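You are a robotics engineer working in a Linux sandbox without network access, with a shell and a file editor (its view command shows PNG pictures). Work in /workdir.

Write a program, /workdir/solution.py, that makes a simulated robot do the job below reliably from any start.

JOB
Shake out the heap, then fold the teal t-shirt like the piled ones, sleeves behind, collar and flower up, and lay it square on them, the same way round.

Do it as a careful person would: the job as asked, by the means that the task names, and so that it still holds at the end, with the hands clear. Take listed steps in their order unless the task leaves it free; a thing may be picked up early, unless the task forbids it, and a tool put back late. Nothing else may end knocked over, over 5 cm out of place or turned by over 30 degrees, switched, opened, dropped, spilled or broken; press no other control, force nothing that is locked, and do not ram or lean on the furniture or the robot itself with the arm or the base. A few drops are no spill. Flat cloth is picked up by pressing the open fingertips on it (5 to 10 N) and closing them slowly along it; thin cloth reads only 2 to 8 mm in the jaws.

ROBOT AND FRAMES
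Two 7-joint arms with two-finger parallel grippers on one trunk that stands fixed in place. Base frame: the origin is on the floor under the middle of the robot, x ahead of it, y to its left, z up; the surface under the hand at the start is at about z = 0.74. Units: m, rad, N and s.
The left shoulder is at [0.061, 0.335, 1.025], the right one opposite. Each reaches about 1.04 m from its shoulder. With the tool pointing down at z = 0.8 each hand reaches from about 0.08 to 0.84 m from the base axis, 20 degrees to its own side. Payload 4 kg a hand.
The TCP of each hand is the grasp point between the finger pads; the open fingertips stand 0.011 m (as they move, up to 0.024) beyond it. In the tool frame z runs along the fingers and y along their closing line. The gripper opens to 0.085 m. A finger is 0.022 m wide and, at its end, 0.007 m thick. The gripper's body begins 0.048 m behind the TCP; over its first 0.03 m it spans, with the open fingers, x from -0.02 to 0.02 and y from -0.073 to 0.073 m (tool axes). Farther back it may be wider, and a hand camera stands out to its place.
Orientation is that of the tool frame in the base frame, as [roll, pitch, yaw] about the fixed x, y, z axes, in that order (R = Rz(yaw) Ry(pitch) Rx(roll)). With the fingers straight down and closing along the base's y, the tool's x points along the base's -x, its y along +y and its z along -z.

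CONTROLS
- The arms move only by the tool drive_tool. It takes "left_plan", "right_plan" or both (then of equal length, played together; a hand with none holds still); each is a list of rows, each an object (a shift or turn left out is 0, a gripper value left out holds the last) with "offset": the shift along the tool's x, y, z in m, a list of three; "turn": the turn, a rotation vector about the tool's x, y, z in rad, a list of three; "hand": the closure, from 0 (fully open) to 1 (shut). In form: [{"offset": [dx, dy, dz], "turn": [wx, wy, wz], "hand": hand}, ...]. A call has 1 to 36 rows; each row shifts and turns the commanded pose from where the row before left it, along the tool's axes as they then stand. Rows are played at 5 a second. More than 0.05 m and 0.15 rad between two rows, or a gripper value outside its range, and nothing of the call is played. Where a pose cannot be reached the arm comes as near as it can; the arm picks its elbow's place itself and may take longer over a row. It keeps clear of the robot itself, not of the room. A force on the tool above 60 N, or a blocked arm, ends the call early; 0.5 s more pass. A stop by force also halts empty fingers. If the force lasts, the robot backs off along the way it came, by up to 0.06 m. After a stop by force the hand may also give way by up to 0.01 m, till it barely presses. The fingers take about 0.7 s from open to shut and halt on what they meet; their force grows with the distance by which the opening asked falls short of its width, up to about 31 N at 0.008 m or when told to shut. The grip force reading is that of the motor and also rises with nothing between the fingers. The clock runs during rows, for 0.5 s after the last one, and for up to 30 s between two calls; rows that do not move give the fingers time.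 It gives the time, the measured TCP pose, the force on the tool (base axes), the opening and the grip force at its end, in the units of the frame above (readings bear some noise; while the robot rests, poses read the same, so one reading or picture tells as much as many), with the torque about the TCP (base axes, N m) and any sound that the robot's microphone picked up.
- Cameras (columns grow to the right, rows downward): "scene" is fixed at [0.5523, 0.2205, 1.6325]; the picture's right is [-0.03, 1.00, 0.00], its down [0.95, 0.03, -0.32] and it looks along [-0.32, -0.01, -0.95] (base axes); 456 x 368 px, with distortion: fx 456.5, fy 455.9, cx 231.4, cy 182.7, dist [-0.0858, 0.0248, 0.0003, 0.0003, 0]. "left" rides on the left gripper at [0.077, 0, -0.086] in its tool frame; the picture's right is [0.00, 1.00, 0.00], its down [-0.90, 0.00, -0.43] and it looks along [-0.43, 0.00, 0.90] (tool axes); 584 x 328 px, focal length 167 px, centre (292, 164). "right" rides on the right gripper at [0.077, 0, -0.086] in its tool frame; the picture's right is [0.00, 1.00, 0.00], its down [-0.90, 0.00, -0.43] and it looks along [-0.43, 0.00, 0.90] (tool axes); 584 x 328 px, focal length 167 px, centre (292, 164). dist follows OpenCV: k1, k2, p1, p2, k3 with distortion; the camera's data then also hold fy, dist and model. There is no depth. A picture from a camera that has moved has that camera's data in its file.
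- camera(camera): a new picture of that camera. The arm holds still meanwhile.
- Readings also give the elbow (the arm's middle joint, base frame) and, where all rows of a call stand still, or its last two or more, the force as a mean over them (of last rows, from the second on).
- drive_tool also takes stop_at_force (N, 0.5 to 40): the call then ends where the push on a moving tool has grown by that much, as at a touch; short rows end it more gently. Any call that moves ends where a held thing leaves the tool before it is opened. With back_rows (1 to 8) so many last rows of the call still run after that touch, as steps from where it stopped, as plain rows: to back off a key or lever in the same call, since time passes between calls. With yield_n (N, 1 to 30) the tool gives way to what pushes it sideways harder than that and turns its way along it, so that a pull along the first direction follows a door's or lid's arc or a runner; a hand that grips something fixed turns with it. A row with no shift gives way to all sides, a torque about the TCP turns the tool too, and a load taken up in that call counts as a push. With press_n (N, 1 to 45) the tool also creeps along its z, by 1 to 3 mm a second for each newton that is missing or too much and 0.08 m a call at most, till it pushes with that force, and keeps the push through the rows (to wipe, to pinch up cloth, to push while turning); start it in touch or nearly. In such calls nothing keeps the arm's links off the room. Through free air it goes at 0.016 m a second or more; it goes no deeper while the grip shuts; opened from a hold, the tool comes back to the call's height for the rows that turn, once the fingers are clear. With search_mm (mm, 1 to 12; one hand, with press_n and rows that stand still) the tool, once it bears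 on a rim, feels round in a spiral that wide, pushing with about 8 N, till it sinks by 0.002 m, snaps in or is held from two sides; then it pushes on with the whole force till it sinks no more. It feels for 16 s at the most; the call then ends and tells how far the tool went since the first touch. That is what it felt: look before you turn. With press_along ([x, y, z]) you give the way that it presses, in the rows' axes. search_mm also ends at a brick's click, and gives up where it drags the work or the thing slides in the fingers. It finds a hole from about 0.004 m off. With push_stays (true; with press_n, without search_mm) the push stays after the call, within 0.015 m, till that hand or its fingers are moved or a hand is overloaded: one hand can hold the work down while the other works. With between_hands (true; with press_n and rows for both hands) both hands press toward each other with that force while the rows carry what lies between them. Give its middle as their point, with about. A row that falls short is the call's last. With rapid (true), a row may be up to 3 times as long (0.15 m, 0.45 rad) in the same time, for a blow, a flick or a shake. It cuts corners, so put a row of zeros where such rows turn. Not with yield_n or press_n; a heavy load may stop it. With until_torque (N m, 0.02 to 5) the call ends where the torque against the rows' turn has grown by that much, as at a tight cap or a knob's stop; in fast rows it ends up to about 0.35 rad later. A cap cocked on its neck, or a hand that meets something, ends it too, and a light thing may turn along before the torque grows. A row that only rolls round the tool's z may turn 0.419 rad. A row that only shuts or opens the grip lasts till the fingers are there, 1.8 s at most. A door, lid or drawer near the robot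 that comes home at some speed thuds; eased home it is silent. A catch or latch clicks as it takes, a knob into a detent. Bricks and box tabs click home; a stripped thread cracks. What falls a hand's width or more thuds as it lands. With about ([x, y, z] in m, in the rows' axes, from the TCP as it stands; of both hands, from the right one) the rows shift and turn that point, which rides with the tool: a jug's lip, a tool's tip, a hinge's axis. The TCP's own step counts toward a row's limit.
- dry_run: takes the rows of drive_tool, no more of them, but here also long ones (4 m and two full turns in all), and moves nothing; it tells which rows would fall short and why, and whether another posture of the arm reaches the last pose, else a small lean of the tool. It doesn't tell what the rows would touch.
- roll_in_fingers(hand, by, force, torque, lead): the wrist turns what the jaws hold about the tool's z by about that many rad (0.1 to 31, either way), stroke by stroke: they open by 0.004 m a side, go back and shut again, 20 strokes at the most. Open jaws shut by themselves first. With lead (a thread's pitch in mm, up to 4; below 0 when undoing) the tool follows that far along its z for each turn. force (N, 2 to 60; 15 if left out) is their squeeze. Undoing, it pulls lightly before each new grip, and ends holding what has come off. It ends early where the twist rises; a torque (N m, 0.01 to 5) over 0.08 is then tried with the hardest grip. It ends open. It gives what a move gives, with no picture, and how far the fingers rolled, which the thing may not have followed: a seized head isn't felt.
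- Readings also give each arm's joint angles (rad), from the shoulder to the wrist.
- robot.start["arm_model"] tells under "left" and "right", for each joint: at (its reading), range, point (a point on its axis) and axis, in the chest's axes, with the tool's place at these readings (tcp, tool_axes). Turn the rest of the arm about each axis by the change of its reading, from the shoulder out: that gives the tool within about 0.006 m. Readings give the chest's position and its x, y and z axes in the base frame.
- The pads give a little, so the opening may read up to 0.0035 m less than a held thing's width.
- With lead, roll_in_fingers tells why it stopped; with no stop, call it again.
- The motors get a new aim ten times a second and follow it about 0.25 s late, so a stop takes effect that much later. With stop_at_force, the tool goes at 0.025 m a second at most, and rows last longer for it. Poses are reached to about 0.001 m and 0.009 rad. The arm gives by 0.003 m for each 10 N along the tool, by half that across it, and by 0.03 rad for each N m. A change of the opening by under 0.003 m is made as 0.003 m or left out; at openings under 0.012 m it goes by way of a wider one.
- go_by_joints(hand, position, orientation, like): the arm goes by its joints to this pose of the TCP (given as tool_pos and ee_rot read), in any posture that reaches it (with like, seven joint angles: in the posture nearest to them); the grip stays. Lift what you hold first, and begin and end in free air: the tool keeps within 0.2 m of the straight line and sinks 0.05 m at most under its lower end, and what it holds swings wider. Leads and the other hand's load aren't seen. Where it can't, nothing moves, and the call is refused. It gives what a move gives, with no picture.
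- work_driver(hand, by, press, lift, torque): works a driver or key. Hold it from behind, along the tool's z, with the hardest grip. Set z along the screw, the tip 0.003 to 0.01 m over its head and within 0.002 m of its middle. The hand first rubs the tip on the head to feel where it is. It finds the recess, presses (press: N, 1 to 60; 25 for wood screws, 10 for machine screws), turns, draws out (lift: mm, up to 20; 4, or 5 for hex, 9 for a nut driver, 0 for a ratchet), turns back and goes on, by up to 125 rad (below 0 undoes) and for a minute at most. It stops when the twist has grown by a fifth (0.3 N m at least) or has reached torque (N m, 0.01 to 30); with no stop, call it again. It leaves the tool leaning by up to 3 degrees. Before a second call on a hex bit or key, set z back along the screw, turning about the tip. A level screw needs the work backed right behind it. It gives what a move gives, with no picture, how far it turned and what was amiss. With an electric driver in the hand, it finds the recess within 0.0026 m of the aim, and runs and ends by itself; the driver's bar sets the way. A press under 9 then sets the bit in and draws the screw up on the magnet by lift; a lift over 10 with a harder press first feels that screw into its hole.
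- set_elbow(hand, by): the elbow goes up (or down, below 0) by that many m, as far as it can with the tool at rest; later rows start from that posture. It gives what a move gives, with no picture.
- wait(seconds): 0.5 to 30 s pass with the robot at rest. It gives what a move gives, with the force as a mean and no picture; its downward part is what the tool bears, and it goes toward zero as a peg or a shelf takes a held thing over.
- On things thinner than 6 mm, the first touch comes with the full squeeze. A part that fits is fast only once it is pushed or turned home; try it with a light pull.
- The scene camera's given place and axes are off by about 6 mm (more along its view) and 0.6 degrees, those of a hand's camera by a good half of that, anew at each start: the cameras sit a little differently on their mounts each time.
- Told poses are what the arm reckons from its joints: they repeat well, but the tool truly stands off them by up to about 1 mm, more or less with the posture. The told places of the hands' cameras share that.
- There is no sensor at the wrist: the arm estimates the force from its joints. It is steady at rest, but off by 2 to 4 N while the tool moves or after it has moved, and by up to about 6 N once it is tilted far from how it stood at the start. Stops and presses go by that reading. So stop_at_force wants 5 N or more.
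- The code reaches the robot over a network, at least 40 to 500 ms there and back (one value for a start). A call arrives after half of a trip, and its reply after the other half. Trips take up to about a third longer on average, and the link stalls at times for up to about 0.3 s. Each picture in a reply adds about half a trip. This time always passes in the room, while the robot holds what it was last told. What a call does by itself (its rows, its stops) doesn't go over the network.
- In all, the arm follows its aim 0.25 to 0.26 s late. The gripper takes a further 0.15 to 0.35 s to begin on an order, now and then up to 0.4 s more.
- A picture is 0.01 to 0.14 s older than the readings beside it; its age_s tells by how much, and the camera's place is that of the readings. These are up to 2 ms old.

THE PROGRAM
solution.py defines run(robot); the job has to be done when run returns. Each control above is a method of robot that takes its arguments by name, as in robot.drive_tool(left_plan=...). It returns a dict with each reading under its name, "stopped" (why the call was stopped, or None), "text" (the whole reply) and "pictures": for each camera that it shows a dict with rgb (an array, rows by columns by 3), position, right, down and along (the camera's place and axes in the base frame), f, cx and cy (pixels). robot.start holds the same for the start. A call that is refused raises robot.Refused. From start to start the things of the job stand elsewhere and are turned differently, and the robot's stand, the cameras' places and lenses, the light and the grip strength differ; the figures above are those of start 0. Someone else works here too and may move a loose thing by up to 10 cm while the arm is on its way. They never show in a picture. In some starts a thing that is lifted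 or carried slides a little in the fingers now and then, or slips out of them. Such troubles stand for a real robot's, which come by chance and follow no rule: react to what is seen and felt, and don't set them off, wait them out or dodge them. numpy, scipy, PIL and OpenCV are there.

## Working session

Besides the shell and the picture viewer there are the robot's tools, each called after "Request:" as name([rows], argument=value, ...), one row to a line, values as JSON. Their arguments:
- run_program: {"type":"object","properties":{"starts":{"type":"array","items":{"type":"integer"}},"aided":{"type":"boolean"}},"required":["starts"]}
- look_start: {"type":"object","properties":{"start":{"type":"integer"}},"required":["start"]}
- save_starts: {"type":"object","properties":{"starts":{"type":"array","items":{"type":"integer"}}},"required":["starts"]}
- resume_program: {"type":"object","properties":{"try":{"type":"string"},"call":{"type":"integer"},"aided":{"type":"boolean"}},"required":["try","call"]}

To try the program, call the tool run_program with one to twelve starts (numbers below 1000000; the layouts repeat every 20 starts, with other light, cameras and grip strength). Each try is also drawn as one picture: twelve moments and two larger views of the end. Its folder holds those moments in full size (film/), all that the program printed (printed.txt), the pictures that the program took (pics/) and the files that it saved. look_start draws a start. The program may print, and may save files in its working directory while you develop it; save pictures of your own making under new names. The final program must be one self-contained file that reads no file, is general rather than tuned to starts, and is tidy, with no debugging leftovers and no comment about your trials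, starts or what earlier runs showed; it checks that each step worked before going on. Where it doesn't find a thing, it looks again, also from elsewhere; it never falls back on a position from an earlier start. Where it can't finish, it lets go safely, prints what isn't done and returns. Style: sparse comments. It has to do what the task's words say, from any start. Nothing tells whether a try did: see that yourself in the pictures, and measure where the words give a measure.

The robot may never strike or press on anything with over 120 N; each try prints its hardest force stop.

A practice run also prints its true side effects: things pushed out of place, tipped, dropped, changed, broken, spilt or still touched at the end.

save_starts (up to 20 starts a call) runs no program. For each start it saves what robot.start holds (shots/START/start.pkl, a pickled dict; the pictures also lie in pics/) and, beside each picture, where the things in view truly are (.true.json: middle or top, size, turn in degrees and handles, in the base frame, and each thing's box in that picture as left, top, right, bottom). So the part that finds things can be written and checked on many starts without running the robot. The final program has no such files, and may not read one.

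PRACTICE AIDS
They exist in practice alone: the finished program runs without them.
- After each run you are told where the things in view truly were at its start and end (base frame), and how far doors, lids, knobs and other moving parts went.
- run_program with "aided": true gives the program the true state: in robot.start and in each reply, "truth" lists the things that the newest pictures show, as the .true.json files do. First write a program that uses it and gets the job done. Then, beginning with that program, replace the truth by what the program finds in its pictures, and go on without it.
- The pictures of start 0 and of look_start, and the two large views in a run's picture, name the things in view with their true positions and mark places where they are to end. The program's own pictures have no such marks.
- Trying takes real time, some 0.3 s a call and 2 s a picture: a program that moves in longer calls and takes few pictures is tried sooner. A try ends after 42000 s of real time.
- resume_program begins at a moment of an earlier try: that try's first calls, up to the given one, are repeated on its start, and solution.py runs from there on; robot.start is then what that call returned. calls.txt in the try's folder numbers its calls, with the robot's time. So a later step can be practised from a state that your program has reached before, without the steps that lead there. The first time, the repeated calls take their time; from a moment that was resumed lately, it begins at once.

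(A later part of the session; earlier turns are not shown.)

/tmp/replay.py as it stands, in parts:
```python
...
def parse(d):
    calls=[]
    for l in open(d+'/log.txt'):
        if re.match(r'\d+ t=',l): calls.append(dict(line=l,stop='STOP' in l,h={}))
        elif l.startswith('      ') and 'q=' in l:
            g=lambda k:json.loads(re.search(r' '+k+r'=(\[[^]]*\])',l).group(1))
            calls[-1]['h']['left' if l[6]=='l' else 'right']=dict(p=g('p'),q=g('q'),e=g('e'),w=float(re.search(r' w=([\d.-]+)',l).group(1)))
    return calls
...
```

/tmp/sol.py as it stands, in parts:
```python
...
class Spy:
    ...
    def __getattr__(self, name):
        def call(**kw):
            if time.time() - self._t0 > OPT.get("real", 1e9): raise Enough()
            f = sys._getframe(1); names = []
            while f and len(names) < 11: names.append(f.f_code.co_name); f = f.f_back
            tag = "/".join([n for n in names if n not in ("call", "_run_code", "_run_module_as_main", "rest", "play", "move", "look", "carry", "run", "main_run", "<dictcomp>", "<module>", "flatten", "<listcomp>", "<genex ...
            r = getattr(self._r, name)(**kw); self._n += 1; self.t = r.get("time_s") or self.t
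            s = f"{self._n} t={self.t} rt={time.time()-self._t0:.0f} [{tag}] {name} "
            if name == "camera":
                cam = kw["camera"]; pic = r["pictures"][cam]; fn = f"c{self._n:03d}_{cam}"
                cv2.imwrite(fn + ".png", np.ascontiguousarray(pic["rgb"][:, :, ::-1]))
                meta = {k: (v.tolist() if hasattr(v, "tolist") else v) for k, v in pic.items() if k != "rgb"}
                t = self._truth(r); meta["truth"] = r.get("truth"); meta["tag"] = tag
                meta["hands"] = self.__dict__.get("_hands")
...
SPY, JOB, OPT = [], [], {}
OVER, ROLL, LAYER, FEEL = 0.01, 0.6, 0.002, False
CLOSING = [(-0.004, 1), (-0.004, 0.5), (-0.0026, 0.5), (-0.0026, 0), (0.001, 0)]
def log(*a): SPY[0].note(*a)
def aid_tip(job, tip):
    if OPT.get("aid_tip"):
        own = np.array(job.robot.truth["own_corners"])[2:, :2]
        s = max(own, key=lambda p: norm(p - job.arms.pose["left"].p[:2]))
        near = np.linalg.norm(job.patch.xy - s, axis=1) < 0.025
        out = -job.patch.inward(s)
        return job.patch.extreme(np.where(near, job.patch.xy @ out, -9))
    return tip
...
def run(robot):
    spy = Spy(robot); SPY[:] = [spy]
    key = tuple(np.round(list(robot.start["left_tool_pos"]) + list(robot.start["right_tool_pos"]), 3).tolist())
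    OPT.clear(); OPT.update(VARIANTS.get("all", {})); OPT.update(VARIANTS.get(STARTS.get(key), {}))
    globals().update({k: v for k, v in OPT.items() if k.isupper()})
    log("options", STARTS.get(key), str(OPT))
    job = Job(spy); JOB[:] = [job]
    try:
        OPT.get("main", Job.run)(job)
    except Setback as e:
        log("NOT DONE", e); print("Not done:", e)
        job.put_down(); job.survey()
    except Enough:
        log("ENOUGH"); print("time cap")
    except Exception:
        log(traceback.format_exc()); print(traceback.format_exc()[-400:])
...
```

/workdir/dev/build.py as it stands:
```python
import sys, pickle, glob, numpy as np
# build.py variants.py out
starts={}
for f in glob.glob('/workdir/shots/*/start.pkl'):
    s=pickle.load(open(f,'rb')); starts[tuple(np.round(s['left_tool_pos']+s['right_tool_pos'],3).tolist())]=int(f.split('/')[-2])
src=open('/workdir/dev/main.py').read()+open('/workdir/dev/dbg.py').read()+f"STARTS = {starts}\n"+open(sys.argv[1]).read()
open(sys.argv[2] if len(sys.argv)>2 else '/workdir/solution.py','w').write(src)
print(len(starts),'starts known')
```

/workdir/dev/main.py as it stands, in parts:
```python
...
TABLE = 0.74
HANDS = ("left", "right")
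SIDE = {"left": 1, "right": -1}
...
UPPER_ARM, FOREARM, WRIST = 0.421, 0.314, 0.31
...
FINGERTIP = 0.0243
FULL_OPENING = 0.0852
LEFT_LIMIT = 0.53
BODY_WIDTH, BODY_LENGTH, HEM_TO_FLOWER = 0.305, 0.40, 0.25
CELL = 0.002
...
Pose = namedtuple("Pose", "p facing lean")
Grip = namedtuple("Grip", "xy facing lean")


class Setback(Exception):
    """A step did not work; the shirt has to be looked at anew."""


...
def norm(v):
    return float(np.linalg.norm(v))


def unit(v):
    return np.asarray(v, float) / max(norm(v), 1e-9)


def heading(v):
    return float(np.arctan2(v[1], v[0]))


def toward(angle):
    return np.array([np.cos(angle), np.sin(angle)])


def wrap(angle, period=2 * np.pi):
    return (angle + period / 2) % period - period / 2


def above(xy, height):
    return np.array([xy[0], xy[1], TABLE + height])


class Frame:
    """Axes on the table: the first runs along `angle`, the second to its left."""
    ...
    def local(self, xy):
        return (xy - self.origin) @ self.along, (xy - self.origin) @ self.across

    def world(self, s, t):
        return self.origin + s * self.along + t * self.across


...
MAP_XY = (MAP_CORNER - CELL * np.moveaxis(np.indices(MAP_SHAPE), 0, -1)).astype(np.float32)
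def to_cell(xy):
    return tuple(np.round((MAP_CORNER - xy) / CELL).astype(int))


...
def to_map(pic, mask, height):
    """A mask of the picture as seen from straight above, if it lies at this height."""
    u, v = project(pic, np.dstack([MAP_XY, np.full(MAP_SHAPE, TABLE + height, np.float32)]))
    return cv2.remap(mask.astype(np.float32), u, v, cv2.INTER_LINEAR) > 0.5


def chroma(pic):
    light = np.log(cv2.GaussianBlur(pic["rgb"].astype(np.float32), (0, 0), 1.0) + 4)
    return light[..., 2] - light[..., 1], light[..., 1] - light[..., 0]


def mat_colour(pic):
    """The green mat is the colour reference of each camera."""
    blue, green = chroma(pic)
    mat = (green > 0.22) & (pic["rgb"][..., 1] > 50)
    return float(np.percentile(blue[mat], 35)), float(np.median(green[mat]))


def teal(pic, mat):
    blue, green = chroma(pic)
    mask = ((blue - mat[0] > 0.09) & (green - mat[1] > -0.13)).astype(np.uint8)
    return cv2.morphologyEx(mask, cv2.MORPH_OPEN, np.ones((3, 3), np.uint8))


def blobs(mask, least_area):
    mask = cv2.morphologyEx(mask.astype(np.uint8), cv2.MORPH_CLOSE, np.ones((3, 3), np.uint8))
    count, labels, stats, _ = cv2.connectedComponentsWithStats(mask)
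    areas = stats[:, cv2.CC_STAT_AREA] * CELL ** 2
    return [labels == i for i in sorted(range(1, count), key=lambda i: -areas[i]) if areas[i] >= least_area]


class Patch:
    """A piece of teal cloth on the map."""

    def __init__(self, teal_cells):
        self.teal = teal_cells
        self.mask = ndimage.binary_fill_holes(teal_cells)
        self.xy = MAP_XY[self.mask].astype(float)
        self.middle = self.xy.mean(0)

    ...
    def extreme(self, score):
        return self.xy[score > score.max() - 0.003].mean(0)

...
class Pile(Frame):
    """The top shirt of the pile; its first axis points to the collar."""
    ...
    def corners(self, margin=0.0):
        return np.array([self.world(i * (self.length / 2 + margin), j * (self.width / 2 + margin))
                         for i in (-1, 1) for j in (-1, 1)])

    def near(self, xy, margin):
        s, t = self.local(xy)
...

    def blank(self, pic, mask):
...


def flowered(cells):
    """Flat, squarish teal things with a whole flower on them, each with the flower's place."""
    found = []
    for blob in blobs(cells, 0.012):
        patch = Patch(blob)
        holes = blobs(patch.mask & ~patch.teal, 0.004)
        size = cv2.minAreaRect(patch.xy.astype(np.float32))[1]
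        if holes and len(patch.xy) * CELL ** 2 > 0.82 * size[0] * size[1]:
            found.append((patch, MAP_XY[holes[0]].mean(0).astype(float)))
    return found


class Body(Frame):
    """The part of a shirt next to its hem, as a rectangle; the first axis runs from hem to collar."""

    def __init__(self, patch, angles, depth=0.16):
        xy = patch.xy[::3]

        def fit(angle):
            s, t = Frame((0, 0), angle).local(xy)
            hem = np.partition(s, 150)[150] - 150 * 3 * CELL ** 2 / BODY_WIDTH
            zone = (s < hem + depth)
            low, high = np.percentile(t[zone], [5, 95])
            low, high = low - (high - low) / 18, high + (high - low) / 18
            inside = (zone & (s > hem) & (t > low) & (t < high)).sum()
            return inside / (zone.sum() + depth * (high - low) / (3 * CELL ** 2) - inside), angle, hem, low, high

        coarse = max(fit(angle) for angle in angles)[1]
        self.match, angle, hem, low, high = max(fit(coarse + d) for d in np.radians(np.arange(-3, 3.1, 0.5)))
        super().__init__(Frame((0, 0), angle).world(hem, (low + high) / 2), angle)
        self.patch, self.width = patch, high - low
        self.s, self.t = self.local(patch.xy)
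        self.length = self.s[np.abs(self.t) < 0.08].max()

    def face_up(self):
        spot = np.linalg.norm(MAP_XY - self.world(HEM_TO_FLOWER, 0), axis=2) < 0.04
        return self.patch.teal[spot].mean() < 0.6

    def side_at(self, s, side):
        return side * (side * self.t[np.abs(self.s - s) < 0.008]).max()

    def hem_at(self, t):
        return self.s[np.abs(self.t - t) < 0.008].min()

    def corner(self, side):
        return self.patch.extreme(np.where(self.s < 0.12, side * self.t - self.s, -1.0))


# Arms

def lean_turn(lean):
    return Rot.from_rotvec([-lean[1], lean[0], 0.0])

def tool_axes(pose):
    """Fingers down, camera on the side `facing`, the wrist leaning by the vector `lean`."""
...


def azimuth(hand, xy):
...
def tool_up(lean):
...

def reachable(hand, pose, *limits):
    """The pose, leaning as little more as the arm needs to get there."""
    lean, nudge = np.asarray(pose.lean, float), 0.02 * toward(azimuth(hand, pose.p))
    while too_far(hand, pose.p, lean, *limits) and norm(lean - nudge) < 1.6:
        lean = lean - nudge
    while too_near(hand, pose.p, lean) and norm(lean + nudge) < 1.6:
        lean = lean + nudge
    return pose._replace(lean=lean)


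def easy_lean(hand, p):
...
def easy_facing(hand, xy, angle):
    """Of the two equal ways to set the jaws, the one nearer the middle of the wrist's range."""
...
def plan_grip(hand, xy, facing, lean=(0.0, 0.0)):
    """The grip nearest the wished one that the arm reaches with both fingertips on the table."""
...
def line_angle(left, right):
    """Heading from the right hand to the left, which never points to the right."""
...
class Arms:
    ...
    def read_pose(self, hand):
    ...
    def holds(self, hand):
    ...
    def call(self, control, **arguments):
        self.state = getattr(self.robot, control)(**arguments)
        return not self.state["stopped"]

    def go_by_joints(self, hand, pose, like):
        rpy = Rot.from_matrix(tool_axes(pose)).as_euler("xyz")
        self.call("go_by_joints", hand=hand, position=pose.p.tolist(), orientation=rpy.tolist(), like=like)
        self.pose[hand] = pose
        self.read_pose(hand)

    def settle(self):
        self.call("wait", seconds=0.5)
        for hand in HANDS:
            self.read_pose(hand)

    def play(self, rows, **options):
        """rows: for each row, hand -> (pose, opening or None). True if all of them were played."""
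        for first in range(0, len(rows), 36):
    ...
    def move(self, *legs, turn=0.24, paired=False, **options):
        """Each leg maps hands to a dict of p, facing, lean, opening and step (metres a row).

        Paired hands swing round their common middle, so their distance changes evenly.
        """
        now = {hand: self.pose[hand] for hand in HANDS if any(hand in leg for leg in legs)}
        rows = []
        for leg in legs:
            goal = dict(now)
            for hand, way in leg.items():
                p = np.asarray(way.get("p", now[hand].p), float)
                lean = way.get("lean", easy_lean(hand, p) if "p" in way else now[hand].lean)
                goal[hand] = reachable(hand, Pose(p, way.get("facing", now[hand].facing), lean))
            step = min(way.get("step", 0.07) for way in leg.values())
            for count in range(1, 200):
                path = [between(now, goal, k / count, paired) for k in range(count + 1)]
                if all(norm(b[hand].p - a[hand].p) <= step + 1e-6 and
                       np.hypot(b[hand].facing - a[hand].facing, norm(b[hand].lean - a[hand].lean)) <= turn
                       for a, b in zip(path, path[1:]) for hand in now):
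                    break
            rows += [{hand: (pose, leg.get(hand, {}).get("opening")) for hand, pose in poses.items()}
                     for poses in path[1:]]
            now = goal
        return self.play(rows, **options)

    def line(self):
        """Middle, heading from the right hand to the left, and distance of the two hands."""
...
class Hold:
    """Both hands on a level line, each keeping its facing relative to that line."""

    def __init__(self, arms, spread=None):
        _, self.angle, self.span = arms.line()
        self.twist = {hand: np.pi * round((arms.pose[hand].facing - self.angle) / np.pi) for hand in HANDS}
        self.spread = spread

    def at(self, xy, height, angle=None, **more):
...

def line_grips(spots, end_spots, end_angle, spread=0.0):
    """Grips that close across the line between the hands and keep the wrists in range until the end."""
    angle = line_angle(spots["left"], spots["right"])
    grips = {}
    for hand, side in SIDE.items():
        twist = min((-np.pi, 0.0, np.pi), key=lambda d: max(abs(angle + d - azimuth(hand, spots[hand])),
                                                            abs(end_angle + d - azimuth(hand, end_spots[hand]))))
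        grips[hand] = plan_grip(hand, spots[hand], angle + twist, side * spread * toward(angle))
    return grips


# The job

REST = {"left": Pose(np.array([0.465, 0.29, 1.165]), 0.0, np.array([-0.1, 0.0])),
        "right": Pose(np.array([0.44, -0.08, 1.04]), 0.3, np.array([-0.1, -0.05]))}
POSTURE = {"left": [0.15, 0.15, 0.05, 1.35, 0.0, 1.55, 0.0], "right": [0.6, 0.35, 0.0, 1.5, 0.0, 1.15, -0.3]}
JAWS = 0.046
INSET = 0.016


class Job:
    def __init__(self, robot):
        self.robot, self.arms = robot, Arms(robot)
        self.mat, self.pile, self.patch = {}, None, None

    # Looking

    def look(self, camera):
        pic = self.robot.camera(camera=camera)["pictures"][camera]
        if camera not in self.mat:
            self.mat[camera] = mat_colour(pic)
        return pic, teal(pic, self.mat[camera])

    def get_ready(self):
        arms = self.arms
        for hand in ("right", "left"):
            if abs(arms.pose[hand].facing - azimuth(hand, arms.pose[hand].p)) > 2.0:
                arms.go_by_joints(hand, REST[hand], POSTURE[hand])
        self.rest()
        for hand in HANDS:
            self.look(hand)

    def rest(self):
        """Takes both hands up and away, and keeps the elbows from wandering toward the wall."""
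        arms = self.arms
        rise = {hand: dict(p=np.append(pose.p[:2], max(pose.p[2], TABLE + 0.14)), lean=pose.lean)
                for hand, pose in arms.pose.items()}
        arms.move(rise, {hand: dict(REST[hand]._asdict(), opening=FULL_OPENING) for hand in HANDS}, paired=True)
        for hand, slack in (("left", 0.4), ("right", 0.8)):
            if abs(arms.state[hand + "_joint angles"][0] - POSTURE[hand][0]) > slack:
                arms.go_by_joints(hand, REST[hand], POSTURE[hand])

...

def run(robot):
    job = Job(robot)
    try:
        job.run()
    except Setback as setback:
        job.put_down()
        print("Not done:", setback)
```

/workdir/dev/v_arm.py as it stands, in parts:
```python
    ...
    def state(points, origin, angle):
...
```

```bash
cd /workdir/dev && python3 - <<'EOF'
src=open('main.py').read()
def rep(a,b,n=1):
    global src
    assert src.count(a)>=1,a
    if n==1: assert src.count(a)==1,(src.count(a),a)
    src=src.replace(a,b)
def section(start,end,new):
    global src
    i=src.index(start); j=src.index(end,i) if end else len(src)
    src=src[:i]+new+src[j:]

rep("BODY_WIDTH, BODY_LENGTH, HEM_TO_FLOWER = 0.305, 0.40, 0.25","BODY_WIDTH, BODY_LENGTH = 0.32, 0.43\nFLOWER_FOOT = 0.238")
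rep('''def blobs(mask, least_area):''','''def white(pic, mat):
    blue, green = chroma(pic)
    mask = ((blue - mat[0] > 0.0) & (green - mat[1] < -0.22)).astype(np.uint8)
    return cv2.morphologyEx(mask, cv2.MORPH_OPEN, np.ones((2, 2), np.uint8), anchor=(0, 0))


def blobs(mask, least_area):''')
rep('''    def __init__(self, teal_cells):
        self.teal = teal_cells
''','''    def __init__(self, teal_cells, white_cells=None):
        self.teal, self.white = teal_cells, white_cells
''')
rep('''        if holes and len(patch.xy) * CELL ** 2 > 0.82 * size[0] * size[1]:''','''        if holes and 0.82 * size[0] * size[1] < len(patch.xy) * CELL ** 2 < 0.085:''')
section("class Body(Frame):","# Arms",'''class Body(Frame):
    """Cloth with a square end, such as the hem; the first axis runs from that end up its middle."""

    def __init__(self, patch, angles, depth=0.16):
        xy = patch.xy[::3]

        def fit(angle):
            s, t = Frame((0, 0), angle).local(xy)
            hem = np.partition(s, 150)[150] - 150 * 3 * CELL ** 2 / BODY_WIDTH
            zone = (s < hem + depth)
            low, high = np.percentile(t[zone], [5, 95])
            low, high = low - (high - low) / 18, high + (high - low) / 18
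            inside = (zone & (s > hem) & (t > low) & (t < high)).sum()
            return inside / (zone.sum() + depth * (high - low) / (3 * CELL ** 2) - inside), angle, hem, low, high

        coarse = max(fit(angle) for angle in angles)[1]
        self.match, angle, hem, low, high = max(fit(coarse + d) for d in np.radians(np.arange(-3, 3.1, 0.5)))
        self.patch, self.width = patch, high - low
        self.set_axes(Frame((0, 0), angle).world(hem, (low + high) / 2), angle)
        if self.length > 0.15:
            last = min(0.22, self.length - 0.05) if self.width > 0.22 else self.length - 0.07
            slope, offset = (self.side_line(1, last) + self.side_line(-1, last)) / 2
            self.set_axes(self.world(0, offset), angle + slope)

    def set_axes(self, origin, angle):
        super().__init__(origin, angle)
        self.s, self.t = self.local(self.patch.xy)
        self.length = np.max(self.s, initial=0.0, where=np.abs(self.t) < 0.08)

    def side_at(self, s, side):
        return side * np.max(side * self.t, initial=0.0, where=np.abs(self.s - s) < 0.008)

    def side_line(self, side, last):
        stations = np.arange(0.04, last, 0.01)
        return np.polyfit(stations, [self.side_at(s, side) for s in stations], 1)

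    def widths(self, last):
        return np.array([self.side_at(s, 1) - self.side_at(s, -1) for s in np.arange(0.03, last, 0.01)])

    def hem_at(self, t):
        return np.min(self.s, initial=0.1, where=np.abs(self.t - t) < 0.008)

    def corner(self, side):
        return self.patch.extreme(np.where(self.s < 0.12, side * self.t - self.s, -1.0))

    def shows_hem(self):
        return self.match > 0.935 and 0.88 < self.width / BODY_WIDTH < 1.1

    def face_up(self, collar_on_top=False):
        """With the collar end flapped back on top, petals on that fold are those of a face-down shirt."""
        s, t = self.local(MAP_XY[self.patch.white])
        petals = s[(np.abs(t) < 0.07) & (s > 0.17) & (s < self.length + 0.004)]
        log("petals", len(petals), petals.min() if len(petals) else 0, petals.max() if len(petals) else 0, self.length, collar_on_top)
        if not collar_on_top or self.length > 0.38:
            return len(petals) > 100
        if (petals > self.length - 0.02).sum() < 8:
            return True
        return self.length > 0.31 and petals.min() < FLOWER_FOOT + 0.015


''')
rep('''def reachable(hand, pose, *limits):
    """The pose, leaning as little more as the arm needs to get there."""''','''def by_wall(p, lean):
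    """Whether the wrist comes near the wall or, higher up, its peg rail."""
    wrist = p + WRIST * tool_up(lean)
    return wrist[1] > 0.45 + 1.2 * max(0.0, 1.17 - wrist[2])


def reachable(hand, pose, *limits):
    """The pose, leaning as little more as the arm needs to get there."""''')
rep('''        lean = lean + nudge
    return pose._replace(lean=lean)''','''        lean = lean + nudge
    while by_wall(pose.p, lean) and lean[1] > -0.8:
        lean = lean - (0.0, 0.01)
    return pose._replace(lean=lean)''')
rep('''        self.state = getattr(self.robot, control)(**arguments)
        return not self.state["stopped"]

    def go_by_joints(self, hand, pose, like):
        rpy = Rot.from_matrix(tool_axes(pose)).as_euler("xyz")
        self.call("go_by_joints", hand=hand, position=pose.p.tolist(), orientation=rpy.tolist(), like=like)
        self.pose[hand] = pose
        self.read_pose(hand)

    def settle(self):
        self.call("wait", seconds=0.5)
        for hand in HANDS:
            self.read_pose(hand)
''','''        try:
            self.state = getattr(self.robot, control)(**arguments)
        except self.robot.Refused as refusal:
            for hand in HANDS:
                self.read_pose(hand)
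            raise Setback(f"a move was refused: {refusal}")
        return not self.state["stopped"]

    def go_by_joints(self, hand, pose):
        """Takes up the home posture with the wrist rolled to the pose; rows would swing the elbow out."""
        rpy = Rot.from_matrix(tool_axes(pose)).as_euler("xyz")
        like = POSTURE[hand] + [SIDE[hand] * (azimuth(hand, pose.p) - pose.facing)]
        self.call("go_by_joints", hand=hand, position=pose.p.tolist(), orientation=rpy.tolist(), like=like)
        self.pose[hand] = pose
        self.read_pose(hand)
''')
rep('''        """Each leg maps hands to a dict of p, facing, lean, opening and step (metres a row).

        Paired hands swing round their common middle, so their distance changes evenly.
        """
''','''        """Each leg maps hands to a dict of p, facing, lean, opening, step (metres a row) and rows (at least).

        Paired hands swing round their common middle, so their distance changes evenly.
        """
        if self.state["left_elbow"][1] > 0.445:
            self.call("set_elbow", hand="left", by=0.04)
''')
rep("            for count in range(1, 200):","            for count in range(max(way.get(\"rows\", 1) for way in leg.values()), 200):")
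rep('''    def __init__(self, arms, spread=None):
        _, self.angle, self.span = arms.line()
        self.twist = {hand: np.pi * round((arms.pose[hand].facing - self.angle) / np.pi) for hand in HANDS}''','''    def __init__(self, arms, spread=None, snap=np.pi):
        _, self.angle, self.span = arms.line()
        self.twist = {hand: snap * round((arms.pose[hand].facing - self.angle) / snap) for hand in HANDS}''')
rep('''def line_grips(spots, end_spots, end_angle, spread=0.0):''','''def line_grips(spots, end_spots, end_angle, spread=0.0, skew=0.0):''')
rep('''        twist = min((-np.pi, 0.0, np.pi), key=lambda d: max(abs(angle + d - azimuth(hand, spots[hand])),
                                                            abs(end_angle + d - azimuth(hand, end_spots[hand]))))
''','''        rolls = np.array([angle - azimuth(hand, spots[hand]), end_angle - azimuth(hand, end_spots[hand])]) + side * skew
        twist = side * skew + (-np.pi if np.abs(rolls - np.pi).max() + 0.5 < np.abs(rolls).max() else 0.0)
''')
section("# The job",None,r'''# The job

JAWS = 0.046
INSET = 0.016
PATIENCE = 1100.0


class Job:
    def __init__(self, robot):
        self.robot, self.arms = robot, Arms(robot)
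        self.mat, self.pile, self.patch = {}, None, None
        self.held_edge, self.shakes, self.over_pile = None, 0, False

    def expect(self, good, trouble):
        if not good:
            log("check failed", trouble)
        if not good and CHECK and self.arms.state["time_s"] < PATIENCE - 250:
            raise Setback(trouble)

    # Looking

    def look(self, camera):
        pic = self.robot.camera(camera=camera)["pictures"][camera]
        if camera not in self.mat:
            self.mat[camera] = mat_colour(pic)
        return pic, teal(pic, self.mat[camera])

    def get_ready(self):
        arms = self.arms
        for hand in ("right", "left"):
            if abs(arms.pose[hand].facing - azimuth(hand, arms.pose[hand].p)) > 2.0:
                arms.go_by_joints(hand, REST[hand])
        self.rest()
        for hand in HANDS:
            self.look(hand)

    def rest(self):
        """Takes both hands up and away, and keeps the elbows from wandering toward the wall."""
        arms = self.arms
        rise = {hand: dict(p=np.append(pose.p[:2], max(pose.p[2], TABLE + 0.14)), lean=pose.lean)
                for hand, pose in arms.pose.items()}
        home = {hand: dict(p=REST[hand].p, lean=REST[hand].lean, opening=FULL_OPENING,
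                           facing=np.clip(REST[hand].facing, pose.facing - 0.7, pose.facing + 0.7))
                for hand, pose in arms.pose.items()}
        arms.move(rise, home, paired=True)
        for hand, slack in (("left", 0.4), ("right", 0.8)):
            pose, shoulder = arms.pose[hand], arms.state[hand + "_joint angles"][0]
            if (abs(shoulder - POSTURE[hand][0]) > slack or abs(pose.facing - REST[hand].facing) > 0.05
                    or norm(pose.p - REST[hand].p) > 0.02):
                arms.go_by_joints(hand, REST[hand])

    def flower_near(self, xy, height):
        pic, mask = self.look("right")
        found = flowered(to_map(pic, mask, height))
        return (pic, *min(found, key=lambda f: norm(f[1] - xy))) if found else None

    def look_over(self, xy, height):
        self.arms.move({"right": dict(p=above(xy - (0.07, 0.0), 0.30), facing=0.0, lean=(-0.3, 0.0))})
        return self.flower_near(xy, height)

    def find_pile(self):
        """The pile's height comes from two views of its flower, its outline from straight above."""
        height = 0.05
        for y in (-0.08, -0.35, 0.1):
            first = self.look_over(np.array([0.44, y]), height)
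            if first is None:
                continue
            second = self.look_over(first[2] + (0.0, -0.2 if y > first[2][1] else 0.2), height)
            if second is None:
                continue
            slopes = [(flower - np.array(pic["position"])[:2]) / (pic["position"][2] - TABLE - height)
                      for pic, _, flower in (first, second)]
            gap = slopes[0] - slopes[1]
            measured = height + float((first[2] - second[2]) @ gap / (gap @ gap))
            if 0.01 < measured < 0.12 and self.measure_pile(second[1].middle, measured):
                return
        raise Setback("the pile was not found")

    def measure_pile(self, xy, height):
        top = self.look_over(xy, height)
        if top is not None:
            self.pile = Pile(top[1], top[2], height)
            log("pile", self.pile.origin, np.degrees(self.pile.angle), self.pile.length, self.pile.width, height)
        return top is not None

    def survey(self, height=0.006):
        """Finds the shirt from the resting hands; a pile that has been moved is measured again first."""
        self.rest()
        seen = self.flower_near(self.pile.flower, self.pile.height)
        log("pile seen", seen and seen[2] - self.pile.flower)
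        if seen and not self.over_pile and 0.025 < norm(seen[2] - self.pile.flower) < 0.15:
            self.measure_pile(seen[1].middle, self.pile.height)
            self.rest()
        for camera in HANDS:
            pic, mask = self.look(camera)
            found = blobs(to_map(pic, self.pile.blank(pic, mask), height), 0.008)
            if found:
                self.patch = Patch(found[0], to_map(pic, white(pic, self.mat[camera]), height))
                return self.patch
        raise Setback("the shirt was not found")

    def drift(self, hand, xy):
        """How far the cloth round xy lies from where it was seen before, by a look from close by."""
        pic, mask = self.look(hand)
        now = ndimage.binary_fill_holes(to_map(pic, self.pile.blank(pic, mask), 0.006))
        (i, j), half, most = to_cell(xy), 20, 6
        before, now = (np.pad(m, half + most).astype(np.float32) for m in (self.patch.mask, now))
        window = before[i + most:i + most + 2 * half + 1, j + most:j + most + 2 * half + 1]
        size = 2 * (half + most) + 1
        misfit = cv2.matchTemplate(now[i:i + size, j:j + size], window, cv2.TM_SQDIFF) / window.size
        shifts = np.moveaxis(np.indices(misfit.shape), 0, -1) - most
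        best = np.unravel_index((misfit + 0.0006 * (shifts ** 2).sum(2)).argmin(), misfit.shape)
        log("drift", hand, -CELL * shifts[best], float(misfit[best]))
        if misfit[best] > 0.2:
            raise Setback("the shirt has moved")
        return -CELL * shifts[best]

    # Handling

    def press_shut(self, hands, jaws):
        self.arms.play([{hand: (self.arms.pose[hand], opening) for hand in hands}
                        for opening in (None, None, None, None, 0.6 * jaws, 0.0)], press_n=7)

    def pinch(self, grips, jaws=None, layers=1):
        """Presses the open fingertips on the cloth and closes them along it."""
        arms, jaws = self.arms, jaws or JAWS

        def over(height, **more):
            return {hand: dict(p=above(grip.xy, height + 0.011 * np.sin(norm(grip.lean))) + FINGERTIP * tool_up(grip.lean),
                               facing=grip.facing, lean=grip.lean, **more) for hand, grip in todo.items()}

        for hand, grip in grips.items():
            if norm(arms.pose[hand].p - REST[hand].p) < 0.02 and grip.facing < REST[hand].facing - 0.7:
                arms.go_by_joints(hand, REST[hand]._replace(facing=grip.facing))
        todo = grips
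        arms.move(over(0.11, opening=jaws), paired=True)
        grips = todo = {hand: grip._replace(xy=grip.xy + self.drift(hand, grip.xy)) for hand, grip in grips.items()}
        on_board = any(self.pile.near(grip.xy, 0.08) for grip in grips.values())
        thick = LAYER * (layers - 1)
        for feel in (on_board, True, True):
            if feel:
                if any(arms.state[hand + "_gripper_width"] < jaws - 0.005 for hand in todo):
                    arms.move(over(0.02 + thick), over(0.02 + thick, opening=jaws + 0.012))
                arms.move(over(thick, step=0.02), stop_at_force=6)
                self.press_shut(todo, jaws)
            else:
                arms.move(over(0.012 + thick, step=0.04),
                          *(over(height + thick, opening=part * jaws) for height, part in CLOSING))
            todo = {hand: grip for hand, grip in todo.items() if not arms.holds(hand)}
            if not todo:
                return grips
        raise Setback("the cloth could not be pinched")

    def carry(self, *legs, hands=HANDS, **options):
        done = self.arms.move(*legs, **{"paired": hands == HANDS, **options})
        if not all(self.arms.holds(hand) for hand in hands):
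            raise Setback("the cloth slipped out")
        if not done and "stop_at_force" not in options:
            raise Setback("a move was stopped")

    def let_go(self, opening=0.036):
        """Opens the jaws a little and backs out along the fingers."""
        arms = self.arms

        def back(distance, **more):
            return {hand: dict(p=pose.p - distance * tool_axes(pose)[:, 2], lean=pose.lean, **more)
                    for hand, pose in arms.pose.items()}

        arms.move(back(0.0, opening=opening), back(0.06, step=0.03))

    def put_down(self):
        """Lowers whatever still hangs in a hand onto the middle of the mat, and opens both."""
        arms = self.arms
        self.held_edge = None
        holding = [hand for hand in HANDS if arms.holds(hand)]
        if holding and (self.over_pile or arms.pose[holding[0]].p[2] > TABLE + 0.1):
            hand = holding[0]
            spots = {"left": (0.50, 0.30), "right": (0.44, -0.02)} if hand == "left" else \
                {"left": (0.46, 0.44), "right": (0.50, 0.16)}
            rise = {h: dict(p=np.append(pose.p[:2], max(pose.p[2], TABLE + 0.3)), opening=None if h == hand else 0.06)
                    for h, pose in arms.pose.items()}
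            arms.move(rise, {h: dict(p=above(xy, 0.46)) for h, xy in spots.items()}, paired=True)
            arms.move({hand: dict(p=above(np.add(spots[hand], (-0.04, 0.0)), 0.12))})
        self.let_go(FULL_OPENING)

    def fetch(self, xy, height):
        """The right hand brings the shirt back to the mat from the pile or from beside it."""
        grip = plan_grip("right", xy, azimuth("right", xy))
        self.arms.move({"right": dict(p=above(xy, 0.18), facing=grip.facing, lean=grip.lean, opening=0.056)})
        self.arms.move({"right": dict(p=above(xy, height + FINGERTIP), lean=grip.lean, step=0.02)}, stop_at_force=6)
        self.press_shut(["right"], 0.056)
        self.carry({"right": dict(p=above(xy, 0.35))}, hands=["right"])
        self.put_down()

    def stretch(self, hold, xy, height):
        slack = hold.span
        hold.span = min(slack + 0.3, 0.60)
        self.carry(hold.at(xy, height, step=0.005), turn=0.1, stop_at_force=5)
        hold.span = max(self.arms.line()[2] - 0.018, slack - 0.01)
        log("stretched", slack, hold.span)

    def tip_grip(self, hand, tip):
        inward = self.patch.inward(tip)
        return plan_grip(hand, tip + 0.022 * inward, easy_facing(hand, tip, heading(inward)))

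    # Unfolding

    def free_side(self):
        """The y from which on the table is clear of the pile and its board."""
        return max(self.pile.corners()[:, 1].max() + 0.10, 0.02)

    def shake_out(self):
        """The left hand shakes the shirt by one tip and lays it out; the right takes the far end."""
        arms = self.arms
        tips = [tip for tip in self.patch.tips() if 0.1 < tip[1] < LEFT_LIMIT]
        if not tips and self.patch.middle[1] < 0.25:
            self.fetch(self.patch.extreme(-np.linalg.norm(self.patch.xy - self.patch.middle, axis=1)), 0.0)
            return
        tips = tips or [self.patch.extreme(-self.patch.xy[:, 1])]
        grip = self.pinch({"left": self.tip_grip("left", tips[self.shakes % len(tips)])}, 0.056)["left"]
        self.shakes += 1
        start, end = np.array([0.43, self.free_side() + 0.04]), np.array([0.69, 0.49])
        way = unit(end - start)
        shakes = [{"left": dict(p=above(start + (0.05, 0.08) + 0.065 * sign * way, 0.57), step=0.14)}
                  for sign in (1, -1, 1, -1)]
        self.carry({"left": dict(p=above(grip.xy, 0.25)), "right": dict(p=np.array([0.40, -0.2, 1.04]))},
                   {"left": dict(p=above(start + (0.05, 0.08), 0.57), facing=heading(way))}, *shakes,
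                   {"left": dict(p=above(start, 0.52))}, hands=["left"])
        self.carry({"left": dict(p=above(start + 0.25 * way, 0.24)), "right": dict(facing=heading(way))},
                   {"left": dict(p=above(end, 0.12), step=0.06),
                    "right": dict(p=above(start + 0.08 * way, 0.29), lean=-0.3 * way, opening=0.056)}, hands=["left"])
        pic, mask = self.look("right")
        found = blobs(to_map(pic, self.pile.blank(pic, mask), 0.006), 0.004)
        if not found:
            raise Setback("the shirt's far end was not found")
        self.patch = Patch(found[0])
        tip = self.patch.extreme(np.linalg.norm(self.patch.xy - end, axis=1) * (self.patch.xy @ way < end @ way))
        self.pinch({"right": self.tip_grip("right", tip)}, 0.056)
        self.spread()

    def spread(self):
        """Stretches and shakes what both hands hold, and draws it out on the table toward the robot."""
        hold, middle = Hold(self.arms), self.arms.line()[0]
        hold.span -= 0.02
        spot = np.array([0.60, 0.19])
        self.carry(hold.at(middle, 0.2), hold.at(spot, 0.44, np.pi / 2))
        self.stretch(hold, spot, 0.44)
        y = min(self.free_side() - 0.02 + hold.span / 2, LEFT_LIMIT - hold.span / 2)
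        aloft = min(y, 0.45 - hold.span / 2)
        flick = [hold.at(np.array([x, aloft]), z, step=0.12) for x, z in ((0.66, 0.47), (0.56, 0.44), (0.70, 0.42))]
        self.carry(*flick, hold.at(np.array([0.70, (aloft + y) / 2]), 0.34, step=0.06),
                   hold.at(np.array([0.42, y]), 0.07, step=0.06), hold.at(np.array([0.30, y]), 0.035, step=0.04))
        self.held_edge = Frame(self.arms.line()[0], 0.0)
        self.let_go(0.05)

    def next_corners(self):
        """Takes the corner that trailed farthest, and the end of the held edge opposite it."""
        patch, frame = self.patch, self.held_edge
        s, t = frame.local(patch.xy)
        deep = patch.extreme(np.where(s > 0.6 * s.max(), s + 0.3 * np.abs(t), 0.0))
        side = -np.sign(frame.local(deep)[1])
        end = patch.extreme(side * t - 0.3 * s)
        tips = (end, deep) if side > 0 else (deep, end)
        self.pinch({hand: self.tip_grip(hand, tip) for hand, tip in zip(HANDS, tips)}, 0.056)
        self.spread()

    def lay_by_hem(self, body, face_up):
        """Hangs the shirt from its hem and lays it face down, the hem toward the pile."""
        spots = []
        for side in (1, -1):
            t = body.local(body.corner(side))[1] - side * CORNER[1]
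            spots.append(body.world(body.hem_at(t) + CORNER[0], t))
        first_is_left = abs(wrap(heading(spots[0] - spots[1]) - 1.1)) < np.pi / 2
        spots = dict(zip(HANDS, spots if first_is_left else spots[::-1]))
        left_far = first_is_left == face_up
        angle = 0.1 if left_far else np.pi
        log("hem", "face up" if face_up else "face down", "left far" if left_far else "left near")
        if abs(line_angle(spots["left"], spots["right"]) - angle) > 2.3:
            self.pinch(line_grips(spots, spots, np.pi / 2))
            self.spread()
            return
        hem = self.free_side() + 0.02 * face_up
        frame = Frame((0.53, hem if left_far else max(hem, 0.09)), np.pi / 2 + wrap(angle, np.pi))
        ends = {hand: frame.world(0.2, 0) + side * 0.13 * toward(angle) for hand, side in SIDE.items()}
        self.pinch(line_grips(spots, ends, angle, skew=SKEW * (1 if first_is_left else -1)), HEM_JAWS)
        hold, middle = Hold(self.arms, snap=np.pi / 4 if SKEW else np.pi), self.arms.line()[0]
        spot = np.array([0.53, 0.22])
        self.carry(hold.at(middle + 0.06 * body.along, 0.14), hold.at(spot, 0.47, np.clip(np.pi / 2, hold.angle - 0.4, hold.angle + 0.4)))
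        self.stretch(hold, spot, 0.47)
        run = min(0.47, (LEFT_LIMIT - 0.02 if left_far else 0.47) - frame.origin[1])
        self.carry(hold.at(frame.world(run, 0), 0.44, angle, rows=11))
        legs = [hold.at(frame.world(s, 0), z, step=step)
                for s, z, step in ((run - 0.02, 0.38, 0.05), (0.07, 0.06, 0.06), (INSET, RELEASE if face_up else 0.03, 0.03))]
        for leg in legs[1:]:
            for hand, way in leg.items():
                way["lean"] = plan_grip(hand, way["p"][:2], way["facing"]).lean
            if not left_far:
                leg["left"]["lean"] = leg["left"]["lean"] + (0.0, 0.25)
        self.carry(*legs)
        self.held_edge = frame
        if face_up and SWEEP:
            self.smooth_hem(-frame.along)
        self.let_go(OPEN)

    def smooth_hem(self, way):
        """Opens the jaws and strokes out the lip that their pinch has left on the hem."""
        def low(distance, **more):
            leg = {}
            for hand, pose in self.arms.pose.items():
                x, y, z = np.abs(tool_axes(pose)[2])
                height = 0.023 * z + 0.023 * y + 0.011 * x + SWEEP
                leg[hand] = dict(p=above(pose.p[:2] + distance * way, height), lean=pose.lean, **more)
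            return leg

        self.arms.move(low(0.0), low(0.0, opening=0.036), low(0.05, step=0.017))

    def lies_ready(self, body, lays):
        least = 0.955 if lays < 3 else 0.92
        log("ready?", body.length, body.widths(0.22).min(), np.ptp(body.widths(0.22)))
        return (body.length > least * BODY_LENGTH and body.widths(0.22).min() > (least - 0.02) * BODY_WIDTH
                and abs(wrap(body.angle - np.pi / 2)) < 0.3 and 0.45 < body.world(0.2, 0)[0] < 0.57
                and body.origin[1] > self.free_side() - 0.05)

    def flatten(self):
        """Lays the shirt out time and again, until it lies flat and face down with its hem toward the pile."""
        pairs = lays = 0
        while self.arms.state["time_s"] < PATIENCE:
            body = Body(self.survey(), np.radians(np.arange(0, 360, 3)))
            log("body", body.match, body.width, body.length, np.degrees(body.angle), body.origin)
            if self.shakes and body.shows_hem() and lays < 6:
                face_up = body.face_up(self.held_edge is not None and self.held_edge.local(body.origin)[0] > 0.15)
                if not face_up and self.lies_ready(body, lays):
                    return body
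                lays += 1
                self.lay_by_hem(body, face_up)
            elif self.held_edge is not None and not lays and pairs < 3:
                pairs += 1
                self.next_corners()
            else:
                pairs = lays = 0
                self.shake_out()
        raise Setback("the shirt could not be laid flat")

    # Folding

    def fold_over(self, grips, shifts, roll, rise=0.33):
        """Carries each grip by its shift in a flat arc, tipping the wrist the same way."""
        start = {hand: self.arms.pose[hand] for hand in grips}
        legs = []
        for angle in np.linspace(0, np.pi, 9)[1:]:
            part = (1 - np.cos(angle)) / 2
            legs.append({hand: dict(p=above(pose.p[:2] + part * shifts[hand], FINGERTIP + 0.018 * angle / np.pi
                                            + rise * norm(shifts[hand]) * np.sin(angle)),
                                    lean=pose.lean + roll * unit(shifts[hand]) * angle / np.pi, step=0.04)
                         for hand, pose in start.items()})
        self.carry(*legs, turn=0.14, paired=False)
        self.let_go(0.03)

    def fold_side(self, body, side, line, short):
        """Folds sleeve and side over a line, given as slope and offset beside the body's axis."""
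        sleeve = body.local(body.patch.extreme(np.where(body.s > 0.2, side * body.t + 0.2 * body.s, -1.0)))
        hem = body.hem_at(body.side_at(0.04, side) - side * 0.025) + 0.022
        places = {"left": (sleeve[0], sleeve[1] - side * 0.026), "right": (hem, body.side_at(hem, side) - side * INSET)}
        grips, shifts = {}, {}
        for hand, (s, t) in places.items():
            xy = body.world(s, t)
            grips[hand] = plan_grip(hand, xy, easy_facing(hand, xy, body.angle))
            shifts[hand] = (2 * (np.polyval(line, s) - t) + side * short[hand]) * body.across
        log("side", side, places, shifts)
        self.fold_over(self.pinch(grips), shifts, ROLL)

    def end_grips(self, body, end_spots, end_angle):
        """Grips across the square end of a face-down strip, the left hand on the far side."""
        offset = max(body.width / 2 - 0.022, 0.063)
        spots = {hand: body.world(body.hem_at(-side * offset) + INSET, -side * offset) for hand, side in SIDE.items()}
        return line_grips(spots, end_spots or spots, end_angle, 0.22)

    def folded(self, body):
        body = Body(self.survey(0.012), body.angle + np.radians(np.arange(-9, 10, 3)))
        log("folded", body.match, body.width, body.length, np.degrees(body.angle), body.origin, body.widths(body.length - 0.02)[::3])
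        return body

    def fold(self, body):
        pile = self.pile
        self.fold_side(body, -1, (0.0, -pile.width / 2), SHORT[0])
        whole, body = body, self.folded(body)
        self.expect(abs(body.width - (whole.width + pile.width) / 2) < 0.025, "the first side is folded badly")
        self.fold_side(body, 1, body.side_line(-1, body.length - 0.07) + (0.0, pile.width), SHORT[1])
        body = self.folded(body)
        self.expect(np.abs(body.widths(body.length - 0.06) - pile.width).max() < 0.025, "the sides are folded badly")
        shift = (2 * (body.length - pile.length - INSET) - HEM_SHORT) * body.along
        self.fold_over(self.pinch(self.end_grips(body, None, body.angle - np.pi / 2), layers=2),
                       {hand: shift for hand in HANDS}, 0.0)
        packet = self.folded(body)
        self.expect(abs(packet.length - pile.length) < 0.022 and np.ptp(packet.t) < pile.width + 0.025,
                    "the hem is folded badly")
        return packet

    def place(self, packet):
        """Hangs the packet from its fold and lays it on the pile, turning it over, the collar first."""
        if not self.measure_pile(self.pile.origin, self.pile.height):
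            self.find_pile()
        self.rest()
        pile = self.pile
        angle = pile.angle + np.pi / 2
        ends = {hand: pile.world(0, side * 0.07) for hand, side in SIDE.items()}
        self.pinch(self.end_grips(packet, ends, angle), layers=4)
        hold, middle = Hold(self.arms, 0.22), self.arms.line()[0]
        top = pile.height + packet.length + 0.05
        over, start = middle + 0.45 * packet.length * packet.along, pile.world(pile.length / 2 + 0.04, 0)
        self.over_pile = True
        self.carry(hold.at(middle + 0.03 * packet.along, 0.08, step=0.03), hold.at(over, top, step=0.045),
                   hold.at(start, top, angle, step=0.045), turn=0.14)
        end = INSET - packet.length / 2
        self.carry(hold.at(pile.world(pile.length / 2 + 0.02, 0), top - 0.05, step=0.03),
                   hold.at(pile.world(end + 0.04, 0), pile.height + 0.068, step=0.04),
                   hold.at(pile.world(end, 0), pile.height + 0.04, step=0.02))
        self.let_go()
        self.arms.move({"left": dict(p=self.arms.pose["left"].p + (0, 0.08, 0.1)),
                        "right": dict(p=self.arms.pose["right"].p + (0, -0.05, 0.1))},
                       {"left": dict(p=REST["left"].p, lean=REST["left"].lean)})

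    def check_pile(self):
        pile = self.pile
        top = self.look_over(pile.origin, pile.height + 0.022)
        if top is None:
            raise Setback("the shirt does not lie flower up on the pile")
        s, t = pile.local(top[1].xy)
        beyond = max(np.abs(s).max() - pile.length / 2, np.abs(t).max() - pile.width / 2)
        along, aside = np.subtract(pile.local(top[2]), pile.local(pile.flower))
        log("placed", s.min(), s.max(), t.min(), t.max(), beyond, along, aside)
        self.expect(beyond < 0.02 and abs(along) < 0.03 and abs(aside) < 0.022, "the shirt lies askew on the pile")

    def take_back(self):
        """Unless the shirt lies on the mat, it has stayed on the pile."""
        try:
            on_mat = len(self.survey().xy) * CELL ** 2 > 0.02
        except Setback:
            on_mat = False
        if not on_mat:
            self.fetch(self.pile.origin, self.pile.height)
        self.over_pile = False

    def attempt(self):
        if self.pile is None:
            self.get_ready()
            self.find_pile()
        if self.over_pile:
            self.take_back()
        self.place(self.fold(self.flatten()))
        self.check_pile()

    def run(self):
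        """Gives None when the job is done, else what went wrong last."""
        trouble = None
        for _ in range(12):
            if self.arms.state["time_s"] > PATIENCE:
                break
            try:
                if trouble:
                    self.put_down()
                self.attempt()
                trouble = None
                break
            except Setback as setback:
                trouble = setback
                log("setback", setback)
        try:
            if trouble:
                self.put_down()
            self.rest()
        except Setback as setback:
            trouble = trouble or setback
        return trouble


def run(robot):
    trouble = Job(robot).run()
    if trouble:
        print("Not done: the shirt is not folded and laid on the pile;", trouble)
''')
rep('''Grip = namedtuple("Grip", "xy facing lean")
''','''Grip = namedtuple("Grip", "xy facing lean")

REST = {"left": Pose(np.array([0.465, 0.29, 1.165]), 0.0, np.array([-0.1, 0.0])),
        "right": Pose(np.array([0.44, -0.08, 1.04]), 0.3, np.array([-0.1, -0.05]))}
POSTURE = {"left": [0.15, 0.15, 0.05, 1.35, 0.0, 1.55], "right": [0.6, 0.35, 0.0, 1.5, 0.0, 1.15]}
''')
open('main.py','w').write(src)

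d=open('dbg.py').read()
i=d.index("OVER, ROLL"); j=d.index("CLOSING =")
d=d[:i]+'''ROLL, LAYER, CHECK = 0.7, 0.002, False
CORNER, HEM_JAWS, SKEW, SWEEP, RELEASE, OPEN = (0.016, 0.024), 0.046, 0.0, 0.005, 0.032, 0.036
SHORT, HEM_SHORT = ({"left": 0.04, "right": 0.032}, {"left": 0.032, "right": 0.024}), 0.06
'''+d[j:]
i=d.index("def aid_tip"); j=d.index("def run(robot)")
d=d[:i]+d[j:]
d=d.replace('''        OPT.get("main", Job.run)(job)
''','''        trouble = OPT.get("main", Job.run)(job)
        log("END", trouble); print("end:", trouble)
''')
d=d.replace('"flatten", "<listcomp>"','"flatten", "attempt", "flower_near", "<listcomp>"')
open('dbg.py','w').write(d)
EOF
cat > v1.py <<'EOF'
def flat_main(job):
    job.shakes = 1
    return job.run()
VARIANTS = {"all": {"main": flat_main}}
EOF
cat v0.py; python3 build.py v0.py /tmp/sol.py && python3 -m pyflakes /tmp/sol.py 2>/dev/null | head; python3 -c "
import ast;ast.parse(open('/tmp/sol.py').read())"
```

```text
VARIANTS = {}
20 starts known
```

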